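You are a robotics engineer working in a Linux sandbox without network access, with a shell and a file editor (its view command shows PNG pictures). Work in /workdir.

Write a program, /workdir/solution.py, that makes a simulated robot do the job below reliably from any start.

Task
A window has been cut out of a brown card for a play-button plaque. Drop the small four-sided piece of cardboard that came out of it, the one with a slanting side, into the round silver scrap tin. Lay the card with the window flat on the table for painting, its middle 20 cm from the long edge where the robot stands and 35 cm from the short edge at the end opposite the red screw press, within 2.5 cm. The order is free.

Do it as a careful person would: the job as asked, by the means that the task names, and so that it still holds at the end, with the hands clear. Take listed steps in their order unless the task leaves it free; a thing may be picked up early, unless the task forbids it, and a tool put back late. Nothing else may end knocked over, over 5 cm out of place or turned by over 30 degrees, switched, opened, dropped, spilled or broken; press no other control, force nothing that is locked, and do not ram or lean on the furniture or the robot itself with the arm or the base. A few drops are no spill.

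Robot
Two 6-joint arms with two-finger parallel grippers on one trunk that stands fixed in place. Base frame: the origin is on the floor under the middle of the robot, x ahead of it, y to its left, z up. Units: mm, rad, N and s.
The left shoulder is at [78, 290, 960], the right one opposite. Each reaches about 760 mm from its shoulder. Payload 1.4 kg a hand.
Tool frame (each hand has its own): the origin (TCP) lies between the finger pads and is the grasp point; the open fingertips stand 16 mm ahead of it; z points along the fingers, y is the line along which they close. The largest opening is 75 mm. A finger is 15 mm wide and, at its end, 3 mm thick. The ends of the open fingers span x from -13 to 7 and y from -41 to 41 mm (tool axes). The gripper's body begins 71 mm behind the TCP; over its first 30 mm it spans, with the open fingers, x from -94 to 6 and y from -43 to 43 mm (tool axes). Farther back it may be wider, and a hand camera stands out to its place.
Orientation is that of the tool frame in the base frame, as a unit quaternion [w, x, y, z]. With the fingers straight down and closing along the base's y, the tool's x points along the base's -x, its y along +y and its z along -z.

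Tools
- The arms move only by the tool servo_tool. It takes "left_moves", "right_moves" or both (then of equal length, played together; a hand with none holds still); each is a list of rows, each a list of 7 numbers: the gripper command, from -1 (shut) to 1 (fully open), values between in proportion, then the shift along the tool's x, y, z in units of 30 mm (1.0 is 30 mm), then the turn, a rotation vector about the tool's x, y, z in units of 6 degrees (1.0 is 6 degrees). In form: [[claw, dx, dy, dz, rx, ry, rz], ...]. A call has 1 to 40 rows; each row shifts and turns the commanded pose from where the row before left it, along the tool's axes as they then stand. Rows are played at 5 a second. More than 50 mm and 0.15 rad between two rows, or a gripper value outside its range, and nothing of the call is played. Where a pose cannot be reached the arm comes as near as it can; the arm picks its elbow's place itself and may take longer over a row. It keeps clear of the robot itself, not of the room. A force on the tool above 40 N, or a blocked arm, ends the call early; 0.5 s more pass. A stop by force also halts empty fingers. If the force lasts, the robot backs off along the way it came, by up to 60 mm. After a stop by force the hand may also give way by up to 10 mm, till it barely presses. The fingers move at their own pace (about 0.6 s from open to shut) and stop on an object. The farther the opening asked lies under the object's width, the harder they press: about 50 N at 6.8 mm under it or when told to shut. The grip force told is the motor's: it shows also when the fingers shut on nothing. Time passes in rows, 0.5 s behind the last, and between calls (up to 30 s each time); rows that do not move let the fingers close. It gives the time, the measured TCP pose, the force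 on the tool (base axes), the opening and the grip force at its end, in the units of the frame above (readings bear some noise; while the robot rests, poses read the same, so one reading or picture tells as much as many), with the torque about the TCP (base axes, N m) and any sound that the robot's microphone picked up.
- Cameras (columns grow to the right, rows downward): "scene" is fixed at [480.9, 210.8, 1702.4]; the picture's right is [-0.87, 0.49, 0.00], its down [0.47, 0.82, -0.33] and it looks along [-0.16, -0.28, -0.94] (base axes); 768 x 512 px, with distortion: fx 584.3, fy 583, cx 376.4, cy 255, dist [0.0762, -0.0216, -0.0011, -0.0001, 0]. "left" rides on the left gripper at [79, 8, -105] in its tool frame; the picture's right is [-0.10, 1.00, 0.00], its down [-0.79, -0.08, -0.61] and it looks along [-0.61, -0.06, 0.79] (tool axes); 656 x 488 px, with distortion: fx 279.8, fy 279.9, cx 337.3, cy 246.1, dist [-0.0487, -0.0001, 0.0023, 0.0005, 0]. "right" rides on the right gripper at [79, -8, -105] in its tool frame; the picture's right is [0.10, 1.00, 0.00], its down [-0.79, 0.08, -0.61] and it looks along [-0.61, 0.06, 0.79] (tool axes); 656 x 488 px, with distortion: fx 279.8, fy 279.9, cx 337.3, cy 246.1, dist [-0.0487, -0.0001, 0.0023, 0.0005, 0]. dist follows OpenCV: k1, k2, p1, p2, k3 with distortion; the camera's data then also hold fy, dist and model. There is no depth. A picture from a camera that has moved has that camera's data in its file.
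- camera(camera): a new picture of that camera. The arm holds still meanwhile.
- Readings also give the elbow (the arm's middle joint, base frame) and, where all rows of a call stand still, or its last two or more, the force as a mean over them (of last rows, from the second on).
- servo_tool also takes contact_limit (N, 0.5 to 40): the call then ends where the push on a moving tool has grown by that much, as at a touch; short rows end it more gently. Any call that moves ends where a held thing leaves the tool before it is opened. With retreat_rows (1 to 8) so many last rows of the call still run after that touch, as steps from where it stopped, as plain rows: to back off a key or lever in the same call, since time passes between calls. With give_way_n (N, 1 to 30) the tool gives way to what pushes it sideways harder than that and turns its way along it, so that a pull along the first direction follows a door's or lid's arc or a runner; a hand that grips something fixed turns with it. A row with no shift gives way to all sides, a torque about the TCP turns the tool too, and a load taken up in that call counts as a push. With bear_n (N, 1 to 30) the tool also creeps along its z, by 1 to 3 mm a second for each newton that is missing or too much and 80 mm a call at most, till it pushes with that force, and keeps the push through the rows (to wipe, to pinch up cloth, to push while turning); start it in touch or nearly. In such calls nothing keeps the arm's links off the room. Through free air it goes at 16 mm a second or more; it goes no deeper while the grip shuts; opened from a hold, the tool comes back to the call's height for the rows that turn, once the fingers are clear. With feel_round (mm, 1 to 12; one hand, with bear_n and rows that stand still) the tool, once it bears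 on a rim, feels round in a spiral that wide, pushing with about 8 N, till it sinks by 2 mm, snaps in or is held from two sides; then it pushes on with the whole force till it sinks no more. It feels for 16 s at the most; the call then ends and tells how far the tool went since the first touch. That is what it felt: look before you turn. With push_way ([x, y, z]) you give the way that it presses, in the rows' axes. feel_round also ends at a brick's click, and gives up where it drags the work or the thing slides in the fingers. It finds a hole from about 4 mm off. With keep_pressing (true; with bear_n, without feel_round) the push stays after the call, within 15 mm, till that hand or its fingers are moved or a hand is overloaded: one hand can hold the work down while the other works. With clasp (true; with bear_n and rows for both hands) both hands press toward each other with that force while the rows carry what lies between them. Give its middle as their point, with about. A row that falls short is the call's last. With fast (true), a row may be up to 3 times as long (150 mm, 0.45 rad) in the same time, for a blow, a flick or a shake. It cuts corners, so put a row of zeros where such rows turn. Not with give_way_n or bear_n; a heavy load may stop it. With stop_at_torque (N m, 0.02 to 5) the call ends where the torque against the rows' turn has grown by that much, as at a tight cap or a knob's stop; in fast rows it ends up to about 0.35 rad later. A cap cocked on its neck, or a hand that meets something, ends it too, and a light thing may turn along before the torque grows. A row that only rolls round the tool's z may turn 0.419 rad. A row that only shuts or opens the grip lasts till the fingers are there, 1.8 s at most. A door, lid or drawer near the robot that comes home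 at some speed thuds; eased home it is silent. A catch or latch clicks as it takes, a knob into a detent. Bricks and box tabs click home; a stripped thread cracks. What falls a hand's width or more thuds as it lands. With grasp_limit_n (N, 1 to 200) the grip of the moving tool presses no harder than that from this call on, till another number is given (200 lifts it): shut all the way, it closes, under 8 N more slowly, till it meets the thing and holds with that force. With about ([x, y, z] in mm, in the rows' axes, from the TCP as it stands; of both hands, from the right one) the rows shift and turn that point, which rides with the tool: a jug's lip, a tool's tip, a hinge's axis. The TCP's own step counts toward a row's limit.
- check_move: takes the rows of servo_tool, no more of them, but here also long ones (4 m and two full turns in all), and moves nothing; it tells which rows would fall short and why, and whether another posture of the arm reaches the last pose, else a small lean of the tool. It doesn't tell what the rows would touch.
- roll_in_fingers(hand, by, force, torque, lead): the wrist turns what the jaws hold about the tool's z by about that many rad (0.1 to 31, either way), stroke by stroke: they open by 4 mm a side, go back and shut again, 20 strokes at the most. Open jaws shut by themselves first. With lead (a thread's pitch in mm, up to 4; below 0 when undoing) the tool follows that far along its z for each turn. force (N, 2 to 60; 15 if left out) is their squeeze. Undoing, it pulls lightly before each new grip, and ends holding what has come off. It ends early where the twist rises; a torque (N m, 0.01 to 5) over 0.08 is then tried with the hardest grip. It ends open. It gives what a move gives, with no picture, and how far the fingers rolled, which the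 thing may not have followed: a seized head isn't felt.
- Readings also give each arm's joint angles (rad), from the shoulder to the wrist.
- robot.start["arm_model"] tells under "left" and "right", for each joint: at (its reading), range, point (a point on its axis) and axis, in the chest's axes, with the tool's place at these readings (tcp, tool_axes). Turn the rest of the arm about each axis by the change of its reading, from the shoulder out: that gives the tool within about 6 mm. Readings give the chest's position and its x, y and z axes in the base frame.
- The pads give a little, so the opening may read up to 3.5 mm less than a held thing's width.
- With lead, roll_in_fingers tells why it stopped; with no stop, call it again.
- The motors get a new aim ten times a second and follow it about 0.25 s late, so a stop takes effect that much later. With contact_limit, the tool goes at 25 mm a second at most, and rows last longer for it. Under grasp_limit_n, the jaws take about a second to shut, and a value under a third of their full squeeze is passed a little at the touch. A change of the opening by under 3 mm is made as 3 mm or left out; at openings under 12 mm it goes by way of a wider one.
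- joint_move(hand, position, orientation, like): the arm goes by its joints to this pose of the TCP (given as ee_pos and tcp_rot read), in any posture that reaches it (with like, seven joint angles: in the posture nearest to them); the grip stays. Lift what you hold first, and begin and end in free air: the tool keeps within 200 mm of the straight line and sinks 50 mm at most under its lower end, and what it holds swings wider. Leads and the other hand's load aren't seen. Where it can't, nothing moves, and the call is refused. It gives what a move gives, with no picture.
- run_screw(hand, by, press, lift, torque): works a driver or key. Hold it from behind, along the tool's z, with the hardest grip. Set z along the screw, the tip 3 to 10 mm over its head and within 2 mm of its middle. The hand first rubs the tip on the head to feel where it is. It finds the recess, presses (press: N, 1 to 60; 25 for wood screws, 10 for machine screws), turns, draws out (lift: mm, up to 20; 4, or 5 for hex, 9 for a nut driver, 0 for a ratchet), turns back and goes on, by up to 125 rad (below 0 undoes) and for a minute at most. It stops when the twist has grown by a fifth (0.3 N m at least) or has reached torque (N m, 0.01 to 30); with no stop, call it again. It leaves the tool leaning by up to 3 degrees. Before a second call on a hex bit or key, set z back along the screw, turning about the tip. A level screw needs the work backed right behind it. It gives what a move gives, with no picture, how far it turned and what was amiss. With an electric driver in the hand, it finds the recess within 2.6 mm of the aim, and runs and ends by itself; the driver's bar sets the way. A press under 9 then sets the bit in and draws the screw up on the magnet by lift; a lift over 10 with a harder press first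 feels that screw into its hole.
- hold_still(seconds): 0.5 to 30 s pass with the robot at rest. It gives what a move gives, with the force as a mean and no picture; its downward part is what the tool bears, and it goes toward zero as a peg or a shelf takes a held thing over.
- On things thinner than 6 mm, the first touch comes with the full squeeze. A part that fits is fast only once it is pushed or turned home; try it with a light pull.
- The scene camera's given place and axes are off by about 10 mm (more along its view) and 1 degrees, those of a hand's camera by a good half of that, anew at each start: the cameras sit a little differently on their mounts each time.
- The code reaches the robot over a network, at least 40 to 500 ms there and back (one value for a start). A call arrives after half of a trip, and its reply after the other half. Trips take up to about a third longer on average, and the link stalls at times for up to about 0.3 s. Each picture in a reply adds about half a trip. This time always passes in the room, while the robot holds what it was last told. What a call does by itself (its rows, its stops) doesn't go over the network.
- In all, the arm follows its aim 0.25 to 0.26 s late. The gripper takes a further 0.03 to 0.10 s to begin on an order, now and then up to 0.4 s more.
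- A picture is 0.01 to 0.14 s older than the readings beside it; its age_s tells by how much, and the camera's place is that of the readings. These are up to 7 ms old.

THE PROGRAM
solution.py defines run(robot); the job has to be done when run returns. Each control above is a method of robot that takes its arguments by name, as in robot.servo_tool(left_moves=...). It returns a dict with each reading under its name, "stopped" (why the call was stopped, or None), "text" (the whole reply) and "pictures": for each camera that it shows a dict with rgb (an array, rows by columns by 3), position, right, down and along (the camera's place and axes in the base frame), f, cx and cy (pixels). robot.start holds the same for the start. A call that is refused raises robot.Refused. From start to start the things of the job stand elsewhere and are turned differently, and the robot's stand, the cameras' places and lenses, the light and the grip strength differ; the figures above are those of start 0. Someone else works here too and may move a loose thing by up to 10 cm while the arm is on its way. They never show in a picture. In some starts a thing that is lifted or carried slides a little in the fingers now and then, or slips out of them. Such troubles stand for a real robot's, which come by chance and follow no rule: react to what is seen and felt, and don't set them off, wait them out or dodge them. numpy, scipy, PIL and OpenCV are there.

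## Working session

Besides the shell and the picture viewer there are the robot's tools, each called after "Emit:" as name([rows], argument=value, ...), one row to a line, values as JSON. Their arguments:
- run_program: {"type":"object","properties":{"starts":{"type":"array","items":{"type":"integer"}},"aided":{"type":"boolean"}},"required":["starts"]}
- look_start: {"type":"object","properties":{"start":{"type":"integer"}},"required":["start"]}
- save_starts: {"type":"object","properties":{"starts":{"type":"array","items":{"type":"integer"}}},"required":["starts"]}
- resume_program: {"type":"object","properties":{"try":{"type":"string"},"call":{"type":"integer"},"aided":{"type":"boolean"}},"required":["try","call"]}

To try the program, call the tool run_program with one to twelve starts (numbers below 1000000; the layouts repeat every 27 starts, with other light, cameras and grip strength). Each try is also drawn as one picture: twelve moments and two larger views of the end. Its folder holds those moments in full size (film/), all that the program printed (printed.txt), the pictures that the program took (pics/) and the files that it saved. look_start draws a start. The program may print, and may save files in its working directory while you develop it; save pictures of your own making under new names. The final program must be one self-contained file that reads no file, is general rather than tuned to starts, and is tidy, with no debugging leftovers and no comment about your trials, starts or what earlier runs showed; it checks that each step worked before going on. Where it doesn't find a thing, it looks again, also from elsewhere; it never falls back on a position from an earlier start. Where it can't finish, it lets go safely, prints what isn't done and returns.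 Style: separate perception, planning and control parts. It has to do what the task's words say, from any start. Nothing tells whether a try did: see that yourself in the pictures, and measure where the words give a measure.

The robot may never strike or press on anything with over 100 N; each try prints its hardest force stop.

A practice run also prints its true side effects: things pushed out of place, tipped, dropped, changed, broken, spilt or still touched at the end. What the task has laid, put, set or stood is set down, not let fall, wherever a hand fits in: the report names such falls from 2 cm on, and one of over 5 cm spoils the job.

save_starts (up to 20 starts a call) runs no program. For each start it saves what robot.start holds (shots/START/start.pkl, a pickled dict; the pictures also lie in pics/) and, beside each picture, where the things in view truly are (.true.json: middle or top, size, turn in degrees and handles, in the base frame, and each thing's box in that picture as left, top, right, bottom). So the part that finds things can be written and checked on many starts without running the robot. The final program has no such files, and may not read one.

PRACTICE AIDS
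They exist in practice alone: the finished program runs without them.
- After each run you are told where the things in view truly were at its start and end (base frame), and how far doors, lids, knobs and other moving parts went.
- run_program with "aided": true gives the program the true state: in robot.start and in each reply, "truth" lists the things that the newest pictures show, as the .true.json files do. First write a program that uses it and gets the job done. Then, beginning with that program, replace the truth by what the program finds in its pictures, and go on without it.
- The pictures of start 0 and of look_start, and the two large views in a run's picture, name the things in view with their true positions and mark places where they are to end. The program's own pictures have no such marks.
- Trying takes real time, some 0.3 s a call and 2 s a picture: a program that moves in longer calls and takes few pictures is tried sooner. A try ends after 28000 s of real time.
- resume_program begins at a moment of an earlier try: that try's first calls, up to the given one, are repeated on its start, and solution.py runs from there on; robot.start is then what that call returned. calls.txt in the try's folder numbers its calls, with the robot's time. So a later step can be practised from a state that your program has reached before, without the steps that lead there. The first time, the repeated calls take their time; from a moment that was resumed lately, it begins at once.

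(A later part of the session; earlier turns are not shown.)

Emit:
run_program(starts=[33,40,41,42,43,44,45,46,47,48,49,50], aided=true)

```text
start 33: the program ran to its end; ended at 94 s after 63 calls; force stops 0; side effects: none; picture: runs/017_start33/film.png
truly, at the start (base frame, mm): cardboard cut-out middle [374.0, -90.0, 761.0], turned -90.0 degrees; scrap tin middle [451.0, -118.0, 781.0], turned -87.0 degrees; window card middle [400.0, 220.0, 761.0], turned -90.0 degrees; front strip top [400.0, -400.0, 760.0], turned -90.0 degrees; cardboard offcut middle [433.0, -120.0, 765.0], turned -91.0 degrees; cardboard offcut middle [451.0, -118.0, 765.0], turned -85.0 degrees; cardboard offcut middle [469.0, -115.0, 765.0], turned -79.0 degrees; face card middle [645.0, 75.0, 761.0], turned -96.0 degrees; sponge middle [600.0, 325.0, 776.0]
truly, at the end (base frame, mm): cardboard cut-out middle [453.0, -116.0, 780.0], turned -38.0 degrees; scrap tin middle [451.0, -118.0, 781.0], turned -87.0 degrees; window card middle [476.0, 52.0, 761.0], turned -89.0 degrees; front strip top [400.0, -400.0, 760.0], turned -90.0 degrees; sponge middle [600.0, 325.0, 776.0]; press-out ring middle [588.0, -590.0, 775.0], turned -90.0 degrees; cardboard offcut middle [433.0, -120.0, 765.0], turned -91.0 degrees; cardboard offcut middle [469.0, -115.0, 765.0], turned -79.0 degrees
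truly, parts that move: board clip turns from 0 (shut) to 28 (open) degrees: -0 at the start, -0 to -0 on the way, -0 at the end
Done: the cut-out is in the tin and the card lies at its place.

start 40: the program ran to its end; ended at 91 s after 59 calls; force stops 0; side effects: none; picture: runs/017_start40/film.png
truly, at the start (base frame, mm): cardboard cut-out middle [424.0, -40.0, 761.0], turned -90.0 degrees; scrap tin middle [494.0, -162.0, 781.0], turned 36.0 degrees; window card middle [450.0, 270.0, 761.0], turned -90.0 degrees; front strip top [450.0, -350.0, 760.0], turned -90.0 degrees; cardboard offcut middle [505.0, -176.0, 765.0], turned 32.0 degrees; cardboard offcut middle [494.0, -162.0, 765.0], turned 38.0 degrees; cardboard offcut middle [482.0, -149.0, 765.0], turned 44.0 degrees; press-out ring middle [638.0, -540.0, 775.0], turned -90.0 degrees
truly, at the end (base frame, mm): cardboard cut-out middle [498.0, -163.0, 781.0], turned -73.0 degrees; scrap tin middle [494.0, -162.0, 781.0], turned 36.0 degrees; window card middle [520.0, 105.0, 761.0], turned -89.0 degrees; front strip top [450.0, -350.0, 760.0], turned -90.0 degrees; press-out ring middle [638.0, -540.0, 775.0], turned -90.0 degrees; sponge middle [650.0, 375.0, 776.0]; cardboard offcut middle [505.0, -176.0, 765.0], turned 32.0 degrees; cardboard offcut middle [481.0, -149.0, 765.0], turned 44.0 degrees
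truly, parts that move: board clip turns from 0 (shut) to 28 (open) degrees: -0 at the start, -0 to -0 on the way, -0 at the end
Done: the cut-out is in the tin and the card lies at its place.

start 41: the program ran to its end; ended at 97 s after 61 calls; force stops 0; side effects: none; picture: runs/017_start41/film.png
truly, at the start (base frame, mm): cardboard cut-out middle [524.0, -90.0, 761.0], turned -90.0 degrees; scrap tin middle [639.0, -90.0, 781.0], turned 162.0 degrees; window card middle [550.0, 220.0, 761.0], turned -90.0 degrees; front strip top [550.0, -400.0, 760.0], turned -90.0 degrees; cardboard offcut middle [644.0, -72.0, 765.0], turned 158.0 degrees; cardboard offcut middle [639.0, -90.0, 765.0], turned 164.0 degrees
truly, at the end (base frame, mm): cardboard cut-out middle [640.0, -88.0, 782.0], turned -58.0 degrees; scrap tin middle [639.0, -90.0, 781.0], turned 162.0 degrees; window card middle [620.0, 46.0, 761.0], turned -90.0 degrees; front strip top [550.0, -400.0, 760.0], turned -90.0 degrees
truly, parts that move: board clip turns from 0 (shut) to 28 (open) degrees: -0 at the start, -0 to -0 on the way, -0 at the end
Done: the cut-out is in the tin and the card lies at its place.

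start 42: the program ran to its end; ended at 83 s after 60 calls; force stops 0; side effects: none; picture: runs/017_start42/film.png
truly, at the start (base frame, mm): cardboard cut-out middle [524.0, -40.0, 761.0], turned -90.0 degrees; scrap tin middle [608.0, -37.0, 781.0], turned 76.0 degrees; window card middle [550.0, 270.0, 761.0], turned -90.0 degrees; front strip top [550.0, -350.0, 760.0], turned -90.0 degrees
truly, at the end (base frame, mm): cardboard cut-out middle [611.0, -35.0, 780.0], turned -50.0 degrees; scrap tin middle [608.0, -37.0, 781.0], turned 76.0 degrees; window card middle [621.0, 98.0, 761.0], turned -89.0 degrees; front strip top [550.0, -350.0, 760.0], turned -90.0 degrees; press-out ring middle [738.0, -540.0, 775.0], turned -90.0 degrees
truly, parts that move: board clip turns from 0 (shut) to 28 (open) degrees: -0 at the start, -0 to -0 on the way, -0 at the end
Done: the cut-out is in the tin and the card lies at its place.

start 43: the program ran to its end; ended at 117 s after 64 calls; force stops 0; side effects: none; picture: runs/017_start43/film.png
truly, at the start (base frame, mm): cardboard cut-out middle [424.0, -90.0, 761.0], turned -90.0 degrees; scrap tin middle [522.0, -239.0, 781.0], turned -36.0 degrees; window card middle [450.0, 220.0, 761.0], turned -90.0 degrees; front strip top [450.0, -400.0, 760.0], turned -90.0 degrees; cardboard offcut middle [512.0, -254.0, 765.0], turned -40.0 degrees; cardboard offcut middle [522.0, -239.0, 765.0], turned -34.0 degrees; cardboard offcut middle [531.0, -224.0, 765.0], turned -28.0 degrees
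truly, at the end (base frame, mm): cardboard cut-out middle [524.0, -238.0, 782.0], turned -76.0 degrees; scrap tin middle [522.0, -239.0, 781.0], turned -36.0 degrees; window card middle [524.0, 49.0, 761.0], turned -89.0 degrees; front strip top [450.0, -400.0, 760.0], turned -90.0 degrees; cardboard offcut middle [531.0, -224.0, 765.0], turned -28.0 degrees; press-out ring middle [638.0, -590.0, 775.0], turned -90.0 degrees; sponge middle [650.0, 325.0, 776.0]
truly, parts that move: board clip turns from 0 (shut) to 28 (open) degrees: -0 at the start, -0 to -0 on the way, -0 at the end
Done: the cut-out is in the tin and the card lies at its place.

start 44: the program ran to its end; ended at 112 s after 70 calls; force stops 0; side effects: none; picture: runs/017_start44/film.png
truly, at the start (base frame, mm): cardboard cut-out middle [474.0, -40.0, 761.0], turned -90.0 degrees; scrap tin middle [553.0, -226.0, 781.0], turned 21.0 degrees; window card middle [500.0, 270.0, 761.0], turned -90.0 degrees; front strip top [500.0, -350.0, 760.0], turned -90.0 degrees; cardboard offcut middle [545.0, -210.0, 765.0], turned 29.0 degrees; cardboard offcut middle [552.0, -226.0, 765.0], turned 23.0 degrees; cardboard offcut middle [560.0, -243.0, 765.0], turned 17.0 degrees
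truly, at the end (base frame, mm): cardboard cut-out middle [556.0, -225.0, 781.0], turned -75.0 degrees; scrap tin middle [553.0, -226.0, 781.0], turned 21.0 degrees; window card middle [574.0, 102.0, 761.0], turned -89.0 degrees; front strip top [500.0, -350.0, 760.0], turned -90.0 degrees; cardboard offcut middle [545.0, -210.0, 765.0], turned 29.0 degrees; press-out ring middle [688.0, -540.0, 775.0], turned -90.0 degrees; sponge middle [700.0, 375.0, 776.0]
truly, parts that move: board clip turns from 0 (shut) to 28 (open) degrees: -0 at the start, -0 to -0 on the way, -0 at the end
Done: the cut-out is in the tin and the card lies at its place.

start 45: the program ran to its end; ended at 83 s after 60 calls; force stops 0; side effects: none; picture: runs/017_start45/film.png
truly, at the start (base frame, mm): cardboard cut-out middle [574.0, -40.0, 761.0], turned -90.0 degrees; scrap tin middle [654.0, -51.0, 781.0], turned -95.0 degrees; window card middle [600.0, 270.0, 761.0], turned -90.0 degrees; front strip top [600.0, -350.0, 760.0], turned -90.0 degrees
truly, at the end (base frame, mm): cardboard cut-out middle [655.0, -51.0, 781.0], turned -49.0 degrees; scrap tin middle [654.0, -52.0, 781.0], turned -95.0 degrees; window card middle [668.0, 100.0, 761.0], turned -91.0 degrees; front strip top [600.0, -350.0, 760.0], turned -90.0 degrees
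truly, parts that move: board clip turns from 0 (shut) to 28 (open) degrees: -0 at the start, -0 to -0 on the way, -0 at the end
Done: the cut-out is in the tin and the card lies at its place.

start 46: the program ran to its end; ended at 84 s after 60 calls; force stops 0; side effects: none; picture: runs/017_start46/film.png
truly, at the start (base frame, mm): cardboard cut-out middle [474.0, -140.0, 761.0], turned -90.0 degrees; scrap tin middle [558.0, -274.0, 781.0], turned 177.0 degrees; window card middle [500.0, 170.0, 761.0], turned -90.0 degrees; front strip top [500.0, -450.0, 760.0], turned -90.0 degrees; cardboard offcut middle [558.0, -256.0, 765.0], turned 173.0 degrees; cardboard offcut middle [558.0, -274.0, 765.0], turned 179.0 degrees; cardboard offcut middle [559.0, -292.0, 765.0], turned -175.0 degrees
truly, at the end (base frame, mm): cardboard cut-out middle [561.0, -274.0, 782.0], turned -81.0 degrees; scrap tin middle [558.0, -274.0, 781.0], turned 177.0 degrees; window card middle [573.0, 0.0, 761.0], turned -89.0 degrees; front strip top [500.0, -450.0, 760.0], turned -90.0 degrees; press-out ring middle [688.0, -640.0, 775.0], turned -90.0 degrees
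truly, parts that move: board clip turns from 0 (shut) to 28 (open) degrees: -0 at the start, -0 to -0 on the way, -0 at the end
Done: the cut-out is in the tin and the card lies at its place.

start 47: the program ran to its end; ended at 81 s after 59 calls; force stops 0; side effects: none; picture: runs/017_start47/film.png
truly, at the start (base frame, mm): cardboard cut-out middle [424.0, -40.0, 761.0], turned -90.0 degrees; scrap tin middle [518.0, -106.0, 781.0], turned 169.0 degrees; window card middle [450.0, 270.0, 761.0], turned -90.0 degrees; front strip top [450.0, -350.0, 760.0], turned -90.0 degrees; cardboard offcut middle [520.0, -88.0, 765.0], turned 165.0 degrees; cardboard offcut middle [518.0, -106.0, 765.0], turned 171.0 degrees; press-out ring middle [638.0, -540.0, 775.0], turned -90.0 degrees; cardboard offcut middle [517.0, -124.0, 765.0], turned 177.0 degrees
truly, at the end (base frame, mm): cardboard cut-out middle [523.0, -105.0, 783.0], turned -57.0 degrees; scrap tin middle [518.0, -106.0, 781.0], turned 169.0 degrees; window card middle [524.0, 104.0, 761.0], turned -89.0 degrees; front strip top [450.0, -350.0, 760.0], turned -90.0 degrees; sponge middle [650.0, 375.0, 776.0]; press-out ring middle [638.0, -540.0, 775.0], turned -90.0 degrees
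truly, parts that move: board clip turns from 0 (shut) to 28 (open) degrees: -0 at the start, -0 to -0 on the way, -0 at the end
Done: the cut-out is in the tin and the card lies at its place.

start 48: the program ran to its end; ended at 85 s after 60 calls; force stops 0; side effects: none; picture: runs/017_start48/film.png
truly, at the start (base frame, mm): cardboard cut-out middle [524.0, -40.0, 761.0], turned -90.0 degrees; scrap tin middle [618.0, -195.0, 781.0], turned 13.0 degrees; window card middle [550.0, 270.0, 761.0], turned -90.0 degrees; front strip top [550.0, -350.0, 760.0], turned -90.0 degrees
truly, at the end (base frame, mm): cardboard cut-out middle [621.0, -195.0, 780.0], turned -72.0 degrees; scrap tin middle [618.0, -195.0, 781.0], turned 13.0 degrees; window card middle [623.0, 101.0, 761.0], turned -89.0 degrees; front strip top [550.0, -350.0, 760.0], turned -90.0 degrees; press-out ring middle [738.0, -540.0, 775.0], turned -90.0 degrees; cardboard offcut middle [612.0, -178.0, 765.0], turned 21.0 degrees
truly, parts that move: board clip turns from 0 (shut) to 28 (open) degrees: -0 at the start, -0 to -0 on the way, -0 at the end
Done: the cut-out is in the tin and the card lies at its place.

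start 49: the program ran to its end; ended at 84 s after 58 calls; force stops 0; side effects: none; picture: runs/017_start49/film.png
truly, at the start (base frame, mm): cardboard cut-out middle [524.0, -90.0, 761.0], turned -90.0 degrees; scrap tin middle [627.0, -205.0, 781.0], turned 137.0 degrees; window card middle [550.0, 220.0, 761.0], turned -90.0 degrees; front strip top [550.0, -400.0, 760.0], turned -90.0 degrees; cardboard offcut middle [616.0, -219.0, 765.0], turned 145.0 degrees; cardboard offcut middle [627.0, -205.0, 765.0], turned 139.0 degrees; cardboard offcut middle [639.0, -191.0, 765.0], turned 133.0 degrees
truly, at the end (base frame, mm): cardboard cut-out middle [631.0, -205.0, 782.0], turned -67.0 degrees; scrap tin middle [627.0, -205.0, 781.0], turned 137.0 degrees; window card middle [623.0, 52.0, 761.0], turned -89.0 degrees; front strip top [550.0, -400.0, 760.0], turned -90.0 degrees; cardboard offcut middle [616.0, -220.0, 765.0], turned 144.0 degrees
truly, parts that move: board clip turns from 0 (shut) to 28 (open) degrees: -0 at the start, -0 to -0 on the way, -0 at the end
Done: the cut-out is in the tin and the card lies at its place.

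start 50: the program ran to its end; ended at 83 s after 61 calls; force stops 0; side effects: none; picture: runs/017_start50/film.png
truly, at the start (base frame, mm): cardboard cut-out middle [374.0, -40.0, 761.0], turned -90.0 degrees; scrap tin middle [433.0, -121.0, 781.0], turned 175.0 degrees; window card middle [400.0, 270.0, 761.0], turned -90.0 degrees; front strip top [400.0, -350.0, 760.0], turned -90.0 degrees; cardboard offcut middle [434.0, -103.0, 765.0], turned 171.0 degrees; cardboard offcut middle [433.0, -121.0, 765.0], turned 177.0 degrees; cardboard offcut middle [433.0, -139.0, 765.0], turned -177.0 degrees; face card middle [645.0, 125.0, 761.0], turned -96.0 degrees; sponge middle [600.0, 375.0, 776.0]
truly, at the end (base frame, mm): cardboard cut-out middle [436.0, -120.0, 782.0], turned -44.0 degrees; scrap tin middle [433.0, -122.0, 781.0], turned 175.0 degrees; window card middle [473.0, 96.0, 761.0], turned -90.0 degrees; front strip top [400.0, -350.0, 760.0], turned -90.0 degrees; press-out ring middle [588.0, -540.0, 775.0], turned -90.0 degrees; sponge middle [600.0, 375.0, 776.0]; cardboard offcut middle [433.0, -140.0, 765.0], turned -177.0 degrees; cardboard offcut middle [434.0, -103.0, 765.0], turned 171.0 degrees
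truly, parts that move: board clip turns from 0 (shut) to 28 (open) degrees: -0 at the start, -0 to -0 on the way, -0 at the end
Done: the cut-out is in the tin and the card lies at its place.
```

```bash
cd /workdir && ls && wc -l src/*.py dev/z_debug.py && cat dev/build.sh && cat src/a_head.py
```

```text
dev
pics
runs
shots
solution.py
src
start0
view
  176 src/a_head.py
  510 src/b_perception.py
  207 src/c_planning.py
  150 src/d_control.py
  396 src/e_job.py
   67 dev/z_debug.py
 1506 total
cd /workdir; cat src/a_head.py src/b_perception.py src/c_planning.py src/d_control.py src/e_job.py dev/z_debug.py > solution.py; python3 -c "import solution"
"""Drop the cardboard cut-out into the scrap tin and lay the window card at its place.

Parts: things and geometry, perception, planning, control, the job.
Units are mm, rad, N and s; places are in the robot's base frame.
"""
from dataclasses import dataclass, replace
from functools import cached_property

import cv2
import numpy as np
from scipy import ndimage
from scipy.optimize import least_squares
from scipy.spatial.transform import Rotation

# ======================================================================================
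# The things of the job and the hand
# ======================================================================================

# Outlines about each thing's middle: outer ones run anticlockwise, the window clockwise.
CUT_OUT = [np.array([[-29.5, -24.7], [2.2, -24.7], [8.8, -13.0], [24.3, 10.4],
                     [29.4, 23.7], [-28.0, 24.7]])]
WINDOW_CARD = [np.array([[-54.0, -36.2], [54.0, -35.7], [54.3, 34.4], [-54.2, 36.3]]),
               np.array([[-36.8, 23.7], [19.2, 22.6], [14.8, 10.4], [-0.9, -13.3],
                         [-7.5, -24.6], [-38.4, -24.5]])]
SHAPES = {"cut-out": CUT_OUT, "card": WINDOW_CARD}
THICKNESS = 2.6
TIN_RADIUS, TIN_WALL, TIN_HEIGHT = 38.0, 2.0, 42.0
BROADER_THAN_OFFCUTS = 19.0

FROM_LONG_EDGE, FROM_SHORT_EDGE, TOLERANCE = 200.0, 350.0, 25.0

FULL_OPENING = 75.0
TIP = np.array([0.0, 0.0, 16.0])              # between the fingertips, tool frame
TIP_CORNER = np.array([5.3, 39.5, 16.0])      # of an open finger, as its camera sees it
BODY_POINTS = np.array([[x, y, z] for x in (-94, 6) for y in (-43, 43) for z in (-71, -101)], float)
CAMERA_POINTS = np.array([[x, y, z] for x in (60, 80, 100) for y in (-25, 0, 25)
                          for z in (-92, -110, -128)], float)
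HOVER = 68.0                                  # fingertips over the table, clear of the tin
OVER_TIN = 50.0                               # above the dropping pose for the look at the tin
RELEASE = 8.0                                 # opening beyond a thing's width that lets it go
CARRY = 11.0                                  # the card over the table on its way
DRAW = 40.0                                   # how far a cut-out beside the tin is drawn from it
PINCH_FORCE = 8.0
SIDES = {"left": 1.0, "right": -1.0}
UP = np.array([0.0, 0.0, 1.0])
deg = np.radians


# ======================================================================================
# Geometry
# ======================================================================================

def turn(rotvec):
    return cv2.Rodrigues(np.array(rotvec, float))[0]


def rotvec_of(matrix):
    return Rotation.from_matrix(matrix).as_rotvec()


def turn2(angle):
    c, s = np.cos(angle), np.sin(angle)
    return np.array([[c, -s], [s, c]])


def heading(vector):
    return np.arctan2(vector[1], vector[0])


def wrap(angle):
    return (angle + np.pi) % (2 * np.pi) - np.pi


def norm(vector):
    return np.linalg.norm(vector, axis=-1)


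@dataclass
class Pose:
    R: np.ndarray
    p: np.ndarray

    def __matmul__(self, other):
        return Pose(self.R @ other.R, self.R @ other.p + self.p)

    def inverse(self):
        return Pose(self.R.T, -self.R.T @ self.p)

    def apply(self, points):
        return points @ self.R.T + self.p

    def shifted(self, shift):
        return Pose(self.R, self.p + shift)


def turn_about(point, rotvec):
    R = turn(rotvec)
    return Pose(R, point - R @ point)


def sides_of(loops):
    """Start and end points of all sides of these polygons."""
    return np.vstack(loops), np.vstack([np.roll(loop, -1, axis=0) for loop in loops])


def offsets_from_sides(points, starts, ends):
    """Signed distance of each point from the nearest of these 2-d segments."""
    length = norm(ends - starts)
    way = (ends - starts) / length[:, None]
    d = points[:, None] - starts[None]
    along = (d * way).sum(axis=2)
    across = d[..., 0] * way[:, 1] - d[..., 1] * way[:, 0]
    distance = np.hypot(across, np.maximum(0.0, np.maximum(-along, along - length)))
    nearest = np.arange(len(points)), distance.argmin(axis=1)
    return np.copysign(distance[nearest], across[nearest])


def distance_outside(points, loops):
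    """Distance of each point from these polygons; below zero within them."""
    starts, ends = sides_of(loops)
    winding = wrap(heading((ends[None] - points[:, None]).T) - heading((starts[None] - points[:, None]).T))
    return abs(offsets_from_sides(points, starts, ends)) * np.where(winding.sum(axis=0) > np.pi, -1.0, 1.0)


def square_grid(reach, step):
    return np.stack(np.meshgrid(*[np.arange(-reach, reach + step / 2, step)] * 2, indexing="ij"), axis=-1)


def points_round(loop, step):
    return np.vstack([np.linspace(a, b, max(1, int(norm(b - a) / step)), endpoint=False)
                      for a, b in zip(*sides_of([loop]))])


def finger_points(opening):
    """For each finger, points all over it, in the tool frame."""
    points = []
    for back in np.r_[0.0:60.0:4.0, 60.0:120.0:10.0]:
        far = np.interp(back, [0, 26, 38, 46, 54, 60], [-7, -32, -47, -61, -83, -94])
        thick = np.interp(back, [0, 18, 70], [3, 7, 26])
        points += [[x, y, TIP[2] - back] for x in np.linspace(far, 7.0, int((7 - far) / 5) + 1)
                   for y in (opening / 2, opening / 2 + thick)]
    return np.array(points), np.array(points) * [1.0, -1.0, 1.0]


def hand_points(opening):
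    return np.vstack([*finger_points(opening), CAMERA_POINTS])


@dataclass
class Flat:
    """A piece of cardboard lying on the table."""
    shape: list
    xy: np.ndarray
    yaw: float
    mirrored: bool = False

    def place(self, local):
        return (np.asarray(local) * [1.0, -1.0 if self.mirrored else 1.0]) @ turn2(self.yaw).T + self.xy

    def loops(self):
        return [self.place(loop[::-1] if self.mirrored else loop) for loop in self.shape]

    def outline(self, table_z):
        return np.insert(self.loops()[0], 2, table_z + THICKNESS / 2, axis=1)


@dataclass
class Edge:
    """An edge of the table top: the line inward . xy = offset."""
    inward: np.ndarray
    offset: float

    def distance(self, xy):
        return xy @ self.inward - self.offset
```

```bash
cd /workdir && cat src/b_perception.py | head -420
```

```text
# ======================================================================================
# Perception
# ======================================================================================

OFF_PICTURE = -99.0
GOOD_FIT = 0.5                # pixels between an outline and its model, in the mean


class View:
    """A picture with the pose of its camera (axes: right, down, along)."""

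    def __init__(self, picture):
        rgb = without_cast(np.asarray(picture["rgb"], np.float32))
        self.f = picture["f"]
        self.K = np.array([[self.f, 0.0, picture["cx"]],
                           [0.0, picture.get("fy", self.f), picture["cy"]], [0.0, 0.0, 1.0]])
        self.dist = np.array(picture.get("dist", np.zeros(5)), float)
        axes = np.array([picture["right"], picture["down"], picture["along"]], float).T
        self.pose = Pose(turn(rotvec_of(axes)), np.array(picture["position"], float))
        self.smooth = cv2.GaussianBlur(rgb, (0, 0), 0.7)
        self.blue_light = cv2.GaussianBlur((rgb[..., 2] / 255.0) ** 2.2, (0, 0), 0.7)
        self.free = np.pad(np.ones(np.subtract(rgb.shape[:2], 4), np.uint8), 2)

    @cached_property
    def outlines(self):
        return brown_outlines(self)

    def rays(self, pixels):
        """Pixels as undistorted points at depth 1."""
        until = (cv2.TERM_CRITERIA_COUNT | cv2.TERM_CRITERIA_EPS, 30, 1e-9)
        pixels = np.asarray(pixels, float).reshape(-1, 1, 2)
        return cv2.undistortPointsIter(pixels, self.K, self.dist, None, None, until).reshape(-1, 2)

    def on_plane(self, rays, z):
        """Where the rays meet the level plane at height z; far away if they don't."""
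        ways = np.c_[rays, np.ones(len(rays))] @ self.pose.R.T
        reach = (self.pose.p[2] - z) / np.maximum(-ways[:, 2], 1e-3)
        return self.pose.p[:2] + ways[:, :2] * reach[:, None]

    def pixels(self, points, pose=None):
        """Pixels of these points; those beyond the lens's field come out off the picture."""
        local = (pose or self.pose).inverse().apply(points)
        x, y = (local[:, :2] / np.maximum(local[:, 2:], 1e-3)).T
        k1, k2, p1, p2, k3 = self.dist
        r2 = np.minimum(x * x + y * y, 9.0)
        gain = 1.0 + r2 * (k1 + r2 * (k2 + r2 * k3))
        bent = np.c_[x * gain + 2 * p1 * x * y + p2 * (r2 + 2 * x * x),
                     y * gain + p1 * (r2 + 2 * y * y) + 2 * p2 * x * y]
        field = 1.3 * norm(self.K[:2, 2]) / self.f
        return np.where((r2 < field ** 2)[:, None], bent * np.diag(self.K)[:2] + self.K[:2, 2], OFF_PICTURE)

    def hide(self, points):
        """Notes that the solid which these points span blocks the view."""
        pixels = self.pixels(points)
        hull = cv2.convexHull(pixels[pixels[:, 0] != OFF_PICTURE].astype(np.int32))
        cv2.fillConvexPoly(self.free, hull, 0)
        cv2.polylines(self.free, [hull], True, 0, 16)

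    def shows(self, pixels):
        return sample(self.free, pixels) > 0

    def colours(self, pixels):
        """Colours at these pixels; black off the picture."""
        return np.stack([sample(self.smooth[..., k], pixels) for k in range(3)], axis=-1)

    def colours_at(self, xy, z, pose=None):
        """Colours of these points of the level plane at height z."""
        flat = xy.reshape(-1, 2)
        return self.colours(self.pixels(np.c_[flat, np.full(len(flat), z)], pose).reshape(xy.shape))


def without_cast(rgb):
    """The picture scaled so that its pale surfaces, the table and the walls, are grey."""
    colours = rgb[::4, ::4].reshape(-1, 3) + 1.0
    colours = colours[colours.max(axis=1) < max(252.0, np.percentile(colours.max(axis=1), 10) + 1.0)]
    light = colours.mean(axis=1)
    cast = np.median((colours / light[:, None])[light >= np.median(light)], axis=0)
    balanced = rgb / cast
    balanced[..., 2] = np.where(rgb[..., 2] > 251.0, balanced.max(axis=2), balanced[..., 2])      # overexposed
    return balanced


def sample(image, pixels):
    return ndimage.map_coordinates(image, [pixels[..., 1], pixels[..., 0]], order=1)


def warmth(rgb):
    return (rgb[..., 0] - rgb[..., 2]) / (rgb[..., 0] + rgb[..., 2] + 20.0)


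def is_warm(rgb):
    return warmth(rgb) > 0.18


def is_brown(rgb):
    return is_warm(rgb) & (rgb[..., 0] > 35)


def robust(misses, scale):
    """Residuals whose squares grow only slowly beyond the scale."""
    return np.sign(misses) * np.sqrt(np.log1p((misses / scale) ** 2))


def normals_of(curve):
    tangent = np.roll(curve, -2, axis=0) - np.roll(curve, 2, axis=0)
    return np.c_[-tangent[:, 1], tangent[:, 0]] / (norm(tangent)[:, None] + 1e-9)


# ---------------------------------------------------------------------------- cardboard

def brown_outlines(view):
    """For each brown patch, the rays through its boundary where that borders on the pale table."""
    with_dark_sides = ndimage.binary_dilation(is_brown(view.smooth), iterations=7, mask=is_warm(view.smooth))
    count, labels, stats, _ = cv2.connectedComponentsWithStats(with_dark_sides.astype(np.uint8))
    outlines = []
    for label in range(1, count):
        if stats[label, cv2.CC_STAT_AREA] < 120:
            continue
        contours, _ = cv2.findContours((labels == label).astype(np.uint8),
                                       cv2.RETR_CCOMP, cv2.CHAIN_APPROX_NONE)
        parts = [sharp_boundary(view, c[:, 0].astype(float)) for c in contours if len(c) >= 20]
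        if sum(map(len, parts)) >= 40:
            outlines.append(view.rays(np.vstack(parts)))
    return outlines


def sharp_boundary(view, contour):
    """Moves a contour's points onto the rise in blue from the cardboard to the table."""
    contour = ndimage.gaussian_filter1d(contour, 1.5, axis=0, mode="wrap")
    normals = normals_of(contour)
    steps = np.arange(-3.0, 6.01, 0.25)
    blue = sample(view.blue_light, contour[:, None] + normals[:, None] * steps[:, None])
    rise, middles = np.diff(blue, axis=1), steps[1:] - 0.125
    near_peak = abs(middles - middles[rise.argmax(axis=1)][:, None]) < 2.0
    weight = np.clip(rise - 0.3 * rise.max(axis=1, keepdims=True), 0.0, None) * near_peak
    shift = weight @ middles / (weight.sum(axis=1) + 1e-9)
    boundary, beyond = contour + normals * shift[:, None], blue[:, -6:].min(axis=1)
    clear = (beyond > 2.2 * blue[:, :4].mean(axis=1)) & (beyond > 0.03) & (shift > -1.5) & (shift < 4.0)
    return boundary[clear & view.shows(boundary)]


def silhouette(flat, camera, table_z):
    """The flat's sides as the camera sees them: the lower rim of those that face it."""
    starts, ends = sides_of(flat.loops())
    way, to_camera = ends - starts, camera.p[:2] - starts
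    facing = to_camera[:, 0] * way[:, 1] > to_camera[:, 1] * way[:, 0]
    z = table_z + np.where(facing, 0.0, THICKNESS)
    seen = [(np.c_[xy, z] - camera.p) @ camera.R for xy in (starts, ends)]
    return [s[:, :2] / np.maximum(s[:, 2:], 1.0) for s in seen]


def rough_matches(points, shape):
    """The best few placings of the shape on these table points, by a search over a grid."""
    cells = square_grid(130.0, 2.0)
    gap = abs(offsets_from_sides(cells.reshape(-1, 2), *sides_of(shape))).reshape(cells.shape[:2])
    gap = np.minimum(gap, 8.0)
    points = points[::max(1, len(points) // 60)]
    middle = points.mean(axis=0)
    shifts = square_grid(32.0, 4.0).reshape(-1, 2)
    matches = []
    for mirrored in (False, True):
        flip = np.array([1.0, -1.0 if mirrored else 1.0])
        for yaw in deg(np.arange(-180.0, 180.0, 6.0)):
            local = ((points - middle) @ turn2(yaw) * flip)[None] + shifts[:, None]
            index = np.clip(np.rint((local + 130.0) / 2.0).astype(int), 0, len(gap) - 1)
            cost = gap[index[..., 0], index[..., 1]].mean(axis=1)
            xy = middle - turn2(yaw) @ (shifts[cost.argmin()] * flip)
            matches.append((cost.min(), Flat(shape, xy, yaw, mirrored)))
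    best = []
    for cost, flat in sorted(matches, key=lambda match: match[0]):
        if cost < 4.5 and all(flat.mirrored != other.mirrored or abs(wrap(flat.yaw - other.yaw)) > 0.4
                              for other in best):
            best.append(flat)
    return best[:3]


@dataclass
class Sighting:
    """A flat fitted to an outline, with what that tells of the camera's lean and the table."""
    flat: Flat
    outline: np.ndarray
    lean: np.ndarray
    table_z: float
    misfit: float = np.inf


def fit_flats(view, sightings, lean_sd, height_sd):
    """Fits the flats' places, the camera's lean and the table's height to the outlines together."""
    lean, table_z = sightings[0].lean, sightings[0].table_z
    outlines = [s.outline[::max(1, len(s.outline) // 200)] for s in sightings]

    def unpack(x):
        camera = Pose(turn([x[0] / 100, x[1] / 100, 0.0]) @ view.pose.R, view.pose.p)
        flats = [Flat(s.flat.shape, place[:2], place[2] / 50, s.flat.mirrored)
                 for s, place in zip(sightings, x[3:].reshape(-1, 3))]
        return camera, table_z + x[2], flats

    def misses(x):
        camera, z, flats = unpack(x)
        return [view.f * offsets_from_sides(outline, *silhouette(flat, camera, z))
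                for flat, outline in zip(flats, outlines)]

    def residuals(x, scale):
        return np.r_[0.6 * robust(np.concatenate(misses(x)), scale), x[:2] / 100 / lean_sd, x[2] / height_sd]

    x = np.r_[lean[:2] * 100, 0.0, np.concatenate([[*s.flat.xy, s.flat.yaw * 50] for s in sightings])]
    for scale in (3.0, 0.5):
        x = least_squares(residuals, x, args=(scale,), method="lm", diff_step=1e-6,
                          xtol=1e-5, ftol=1e-4, max_nfev=400).x
    camera, z, flats = unpack(x)
    fitted = []
    for sighting, flat, miss in zip(sightings, flats, misses(x)):
        true = np.mean(abs(miss) < 1.0) > 0.8 and is_borne_out(view, flat, sighting.outline, camera, z)
        fitted.append(Sighting(flat, sighting.outline, np.r_[x[:2] / 100, 0.0], z,
                               np.minimum(abs(miss), 2.0).mean() if true else np.inf))
    return fitted


def is_borne_out(view, flat, outline, camera, table_z):
    """Whether the flat is seen well, shows along its loops, and is brown just where it should be.

    Seen from near, where a mistake is unlikely, the fingers may hide more of it."""
    sight = np.r_[flat.xy, table_z] - camera.p
    pixel = norm(sight) ** 2 / -sight[2] / view.f
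    least = np.interp(norm(sight), [230.0, 380.0], [0.55, 0.85])
    for loop in flat.loops():
        rim = points_round(loop, 4.0)
        seen = camera.inverse().apply(np.c_[rim, np.full(len(rim), table_z + THICKNESS / 2)])
        gap = norm((seen[:, :2] / seen[:, 2:])[:, None] - outline[None]).min(axis=1)
        if np.mean(gap * seen[:, 2] < 1.5 + 1.5 * seen[:, 2] / view.f) < least:
            return False
    cells = flat.xy + square_grid(70.0, 3.0).reshape(-1, 2)
    outside = distance_outside(cells, flat.loops())
    brown = is_brown(view.colours_at(cells, table_z + THICKNESS, camera))
    return (pixel < 3.2 and brown[outside < -2.5].mean() > least
            and brown[(outside > 2.0 + 2.0 * pixel) & (outside < 14.0)].mean() < 0.12)


def find_flat(view, shape, table_z, lean_sd, height_sd):
    """The sighting of this shape that fits best, or None. Without table_z, its size gives that."""
    area = cv2.contourArea(shape[0].astype(np.float32))
    best = None
    for outline in view.outlines:
        z = view.pose.p[2] - 100.0 if table_z is None else table_z
        points = view.on_plane(outline, z)
        share = cv2.contourArea(cv2.convexHull(points.astype(np.float32))) / area
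        if table_z is None:
            z = view.pose.p[2] - 100.0 / np.sqrt(max(share, 1e-9))
            points, share = view.on_plane(outline, z), 1.0
        if not (0.5 < share < 1.7 and 500.0 < z < 950.0 and norm(points.mean(axis=0)) < 1000.0):
            continue
        for flat in rough_matches(points, shape):
            fitted, = fit_flats(view, [Sighting(flat, outline, np.zeros(3), z)], lean_sd, height_sd)
            plausible = abs(fitted.table_z - z) < 4 * height_sd and norm(fitted.lean) < 4 * lean_sd + 0.02
            if plausible and fitted.misfit < (best.misfit if best else GOOD_FIT):
                best = fitted
    return best


def find_flats(view, names, table_z, lean_sd, height_sd):
    """Sightings of these flats that agree on the camera's lean and the table's height."""
    found = {name: find_flat(view, SHAPES[name], table_z, lean_sd, height_sd) for name in names}
    found = dict(sorted(((name, s) for name, s in found.items() if s), key=lambda item: -len(item[1].outline)))
    if len(found) > 1:
        together = fit_flats(view, list(found.values()), lean_sd, height_sd)
        if all(sighting.misfit < GOOD_FIT for sighting in together):
            return dict(zip(found, together))
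    return dict(list(found.items())[:1])


def slide_of(view, outline, way):
    """How far a held piece of cardboard has slid this way from its outline; 0 if that is unclear."""
    rim = points_round(outline, 1.5)
    inward = outline.mean(axis=0) - rim
    slides = np.arange(-8.0, 20.0, 0.5)

    def warm_share(points):
        return is_warm(view.colours(view.pixels(points))).mean()

    contrast = [np.mean([warm_share(rim + slide * way + margin * inward)
                         - warm_share(rim + slide * way - margin * inward) for margin in (0.05, 0.1)])
                for slide in slides]
    print("DBG slide", slides[np.argmax(contrast)], round(max(contrast), 2))
    return slides[np.argmax(contrast)] if max(contrast) > 0.4 else 0.0


# ---------------------------------------------------------------------------- fingertips

def find_fingertip(brightness, guess):
    """The end of the dark finger that points up the picture near this pixel, or None."""
    zoom = 4
    left, top = int(guess[0]) - 45, int(guess[1]) - 45
    window = cv2.resize(brightness[top:top + 110, left:left + 90], None, fx=zoom, fy=zoom,
                        interpolation=cv2.INTER_CUBIC)
    finger, ground = np.percentile(window[-10 * zoom:], 10), np.percentile(window, 65)
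    count, labels, stats, _ = cv2.connectedComponentsWithStats(
        (window < 0.55 * finger + 0.45 * ground).astype(np.uint8))
    if count < 2 or ground < 1.5 * finger:
        return None
    rows, columns = np.nonzero(labels == 1 + stats[1:, cv2.CC_STAT_AREA].argmax())
    end = rows < rows.min() + 2 * zoom
    lower = (rows > rows.min() + 9 * zoom) & (rows <= rows.min() + 10 * zoom)
    if rows.min() == 0 or np.ptp(columns[end]) > 9 * zoom or not 4 < lower.sum() / zoom ** 2 < 18:
        return None
    return np.array([left + (columns[end].mean() + 0.5) / zoom - 0.5, top + rows.min() / zoom - 0.5])


def mount_from_fingertips(views, nominal):
    """The camera's pose in the tool frame, from pictures of the open fingers; None if unclear."""
    view = views[-1]
    brightness = np.max([v.smooth.max(axis=2) for v in views], axis=0)
    corners = TIP_CORNER * [[1, -1, 1], [1, 1, 1]]
    expected = nominal.inverse().apply(corners)
    tips = [find_fingertip(brightness, view.K[:2] @ point / point[2]) for point in expected]
    if tips[0] is None or tips[1] is None:
        return None
    rays = view.rays(tips)

    def mount(x):
        return nominal @ Pose(turn(x[:3] * deg(0.4)), x[3:] * [4.0, 4.0, 6.0])

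    def residuals(x):
        seen = mount(x).inverse().apply(corners)
        return np.r_[(seen[:, :2] / seen[:, 2:] - rays).ravel() * view.f / 0.25, x]

    fit = least_squares(residuals, np.zeros(6))
    return mount(fit.x) if norm(fit.fun) < 6.5 else None


# ---------------------------------------------------------------------------------- tin

def circle(radius, count):
    angles = np.linspace(0.0, 2 * np.pi, count, endpoint=False)
    return radius * np.c_[np.cos(angles), np.sin(angles)]


def rim_candidates(view, rim_z):
    """Places where the picture, laid onto the rim's plane, shows a circle of the tin's size."""
    step = 2.0
    grid = np.stack(np.meshgrid(np.arange(150.0, 900.0, step), np.arange(-650.0, 650.0, step),
                                indexing="ij"), axis=-1)
    light = np.log(view.colours_at(grid, rim_z).mean(axis=2) + 20.0)
    gx, gy = (ndimage.gaussian_filter(light, 1.0, order=order) for order in ((1, 0), (0, 1)))
    strength = gx * gx + gy * gy + 0.02 ** 2
    u, v = np.meshgrid(*[np.arange(-50.0, 51.0, step)] * 2, indexing="ij")
    ring = np.exp(-0.5 * ((np.hypot(u, v) - TIN_RADIUS) / 2.0) ** 2)
    ring /= ring.sum()
    angle = 2 * np.arctan2(v, u)
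    score = (cv2.filter2D((gx * gx - gy * gy) / strength, -1, ring * np.cos(angle))
             + cv2.filter2D(2 * gx * gy / strength, -1, ring * np.sin(angle)))
    peaks = (score == ndimage.maximum_filter(score, 15)) & (score > 0.25)
    return grid[peaks][np.argsort(-score[peaks])][:8]


def fit_rim(view, middle, height_sd):
    """Fits the rim's middle to the picture's edges. Gives it, the share of the rim that is
    in free view, and the share that shows as an edge."""
    rim = np.c_[circle(TIN_RADIUS + 0.6, 90), np.zeros(90)]
    light = np.log(view.smooth.mean(axis=2) + 20.0)
    pixel = norm(middle - view.pose.p) / view.f
    guess = middle
    for span in (6.0, 3.0, 2.0):
        curve = view.pixels(middle + rim)
        normals, free = normals_of(curve), view.shows(curve)
        steps = np.linspace(-1.0, 1.0, 25) * max(2.0, span / pixel)
        slope = np.gradient(sample(light, curve[:, None] + normals[:, None] * steps[:, None]), steps, axis=1)
        found = curve + normals * steps[slope.argmax(axis=1)][:, None]
        clear = (slope.max(axis=1) > 0.03) & view.shows(found)
        if clear.sum() < 20:
            return middle, 0.0, 0.0

        def misses(centre):
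            return ((view.pixels(centre + rim) - found) * normals).sum(axis=1)[clear] * pixel

        middle = least_squares(lambda c: np.r_[robust(misses(c), 1.0), 4.0 * (c[2] - guess[2]) / height_sd],
                               middle).x
    return middle, free.mean(), np.sum(abs(misses(middle)) < max(1.2, pixel)) / len(rim)


def colours_by_tin(view, tin, offsets, z):
    """Colours of these points beside the tin's axis, scaled so that the table round it is grey 180."""
    ring = view.colours_at(tin[:2] + np.vstack([circle(55.0, 60), circle(70.0, 60)]), tin[2])
    light = ring.mean(axis=1)
    table = np.median(ring[light >= np.median(light)], axis=0)
    return 180.0 * view.colours_at(tin[:2] + offsets, z) / np.maximum(table, 60.0)


def looks_like_tin(view, middle):
    """Whether the circle is grey metal in shade, perhaps with brown scraps, amid pale table."""
    inside = colours_by_tin(view, middle, np.vstack([circle(r, 40) for r in range(6, 37, 3)]), middle[2])
    around = colours_by_tin(view, middle, circle(44.0, 60), middle[2])
    light, warm = inside.mean(axis=1), warmth(inside) > 0.12
    grey = ~warm & (np.ptp(inside, axis=1) < 0.3 * inside.max(axis=1))
    varied = np.percentile(light, 95) > 1.5 * np.percentile(light, 5)
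    return (np.median(light) < 120.0 and varied and np.mean(warmth(around) > 0.12) < 0.3
            and grey.mean() > 0.1 and (grey | warm).mean() > 0.8)


def find_tin(view, table_z, height_sd):
    """The middle of the tin's rim, or None."""
    rim_z = table_z + TIN_HEIGHT
    for z in rim_z + height_sd * np.array([0.0, -1.0, 1.0] if height_sd > 5.0 else [0.0]):
        fits = [fit_rim(view, np.r_[xy, z], height_sd) for xy in rim_candidates(view, z)]
        for middle, _, share in sorted(fits, key=lambda fit: -fit[2]):
            sight = view.pose.p - middle
            if (share > 0.65 and abs(middle[2] - rim_z) < 3 * height_sd
                    and sight[2] > 0.4 * norm(sight) and looks_like_tin(view, middle)):
                return middle
    return None


def follow_tin(view, expected, reach):
    """The middle of the rim, seen from near and perhaps half hidden; None if it isn't within reach."""
    shifts = np.mgrid[-24:25:3, -24:25:3, -24:25:6].reshape(3, -1).T
    middles = expected + shifts[norm(shifts) <= reach] @ view.pose.R.T
    rim = np.c_[circle(TIN_RADIUS, 36), np.zeros(36)]
    normals = normals_of(view.pixels(expected + rim))
    curves = view.pixels((middles[:, None] + rim).reshape(-1, 3)).reshape(len(middles), -1, 2)
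    light = cv2.GaussianBlur(np.log(view.smooth.mean(axis=2) + 20.0), (0, 0), 2.0)
    contrast = np.clip(sample(light, curves + 5.0 * normals) - sample(light, curves - 5.0 * normals), -0.3, 0.3)
```

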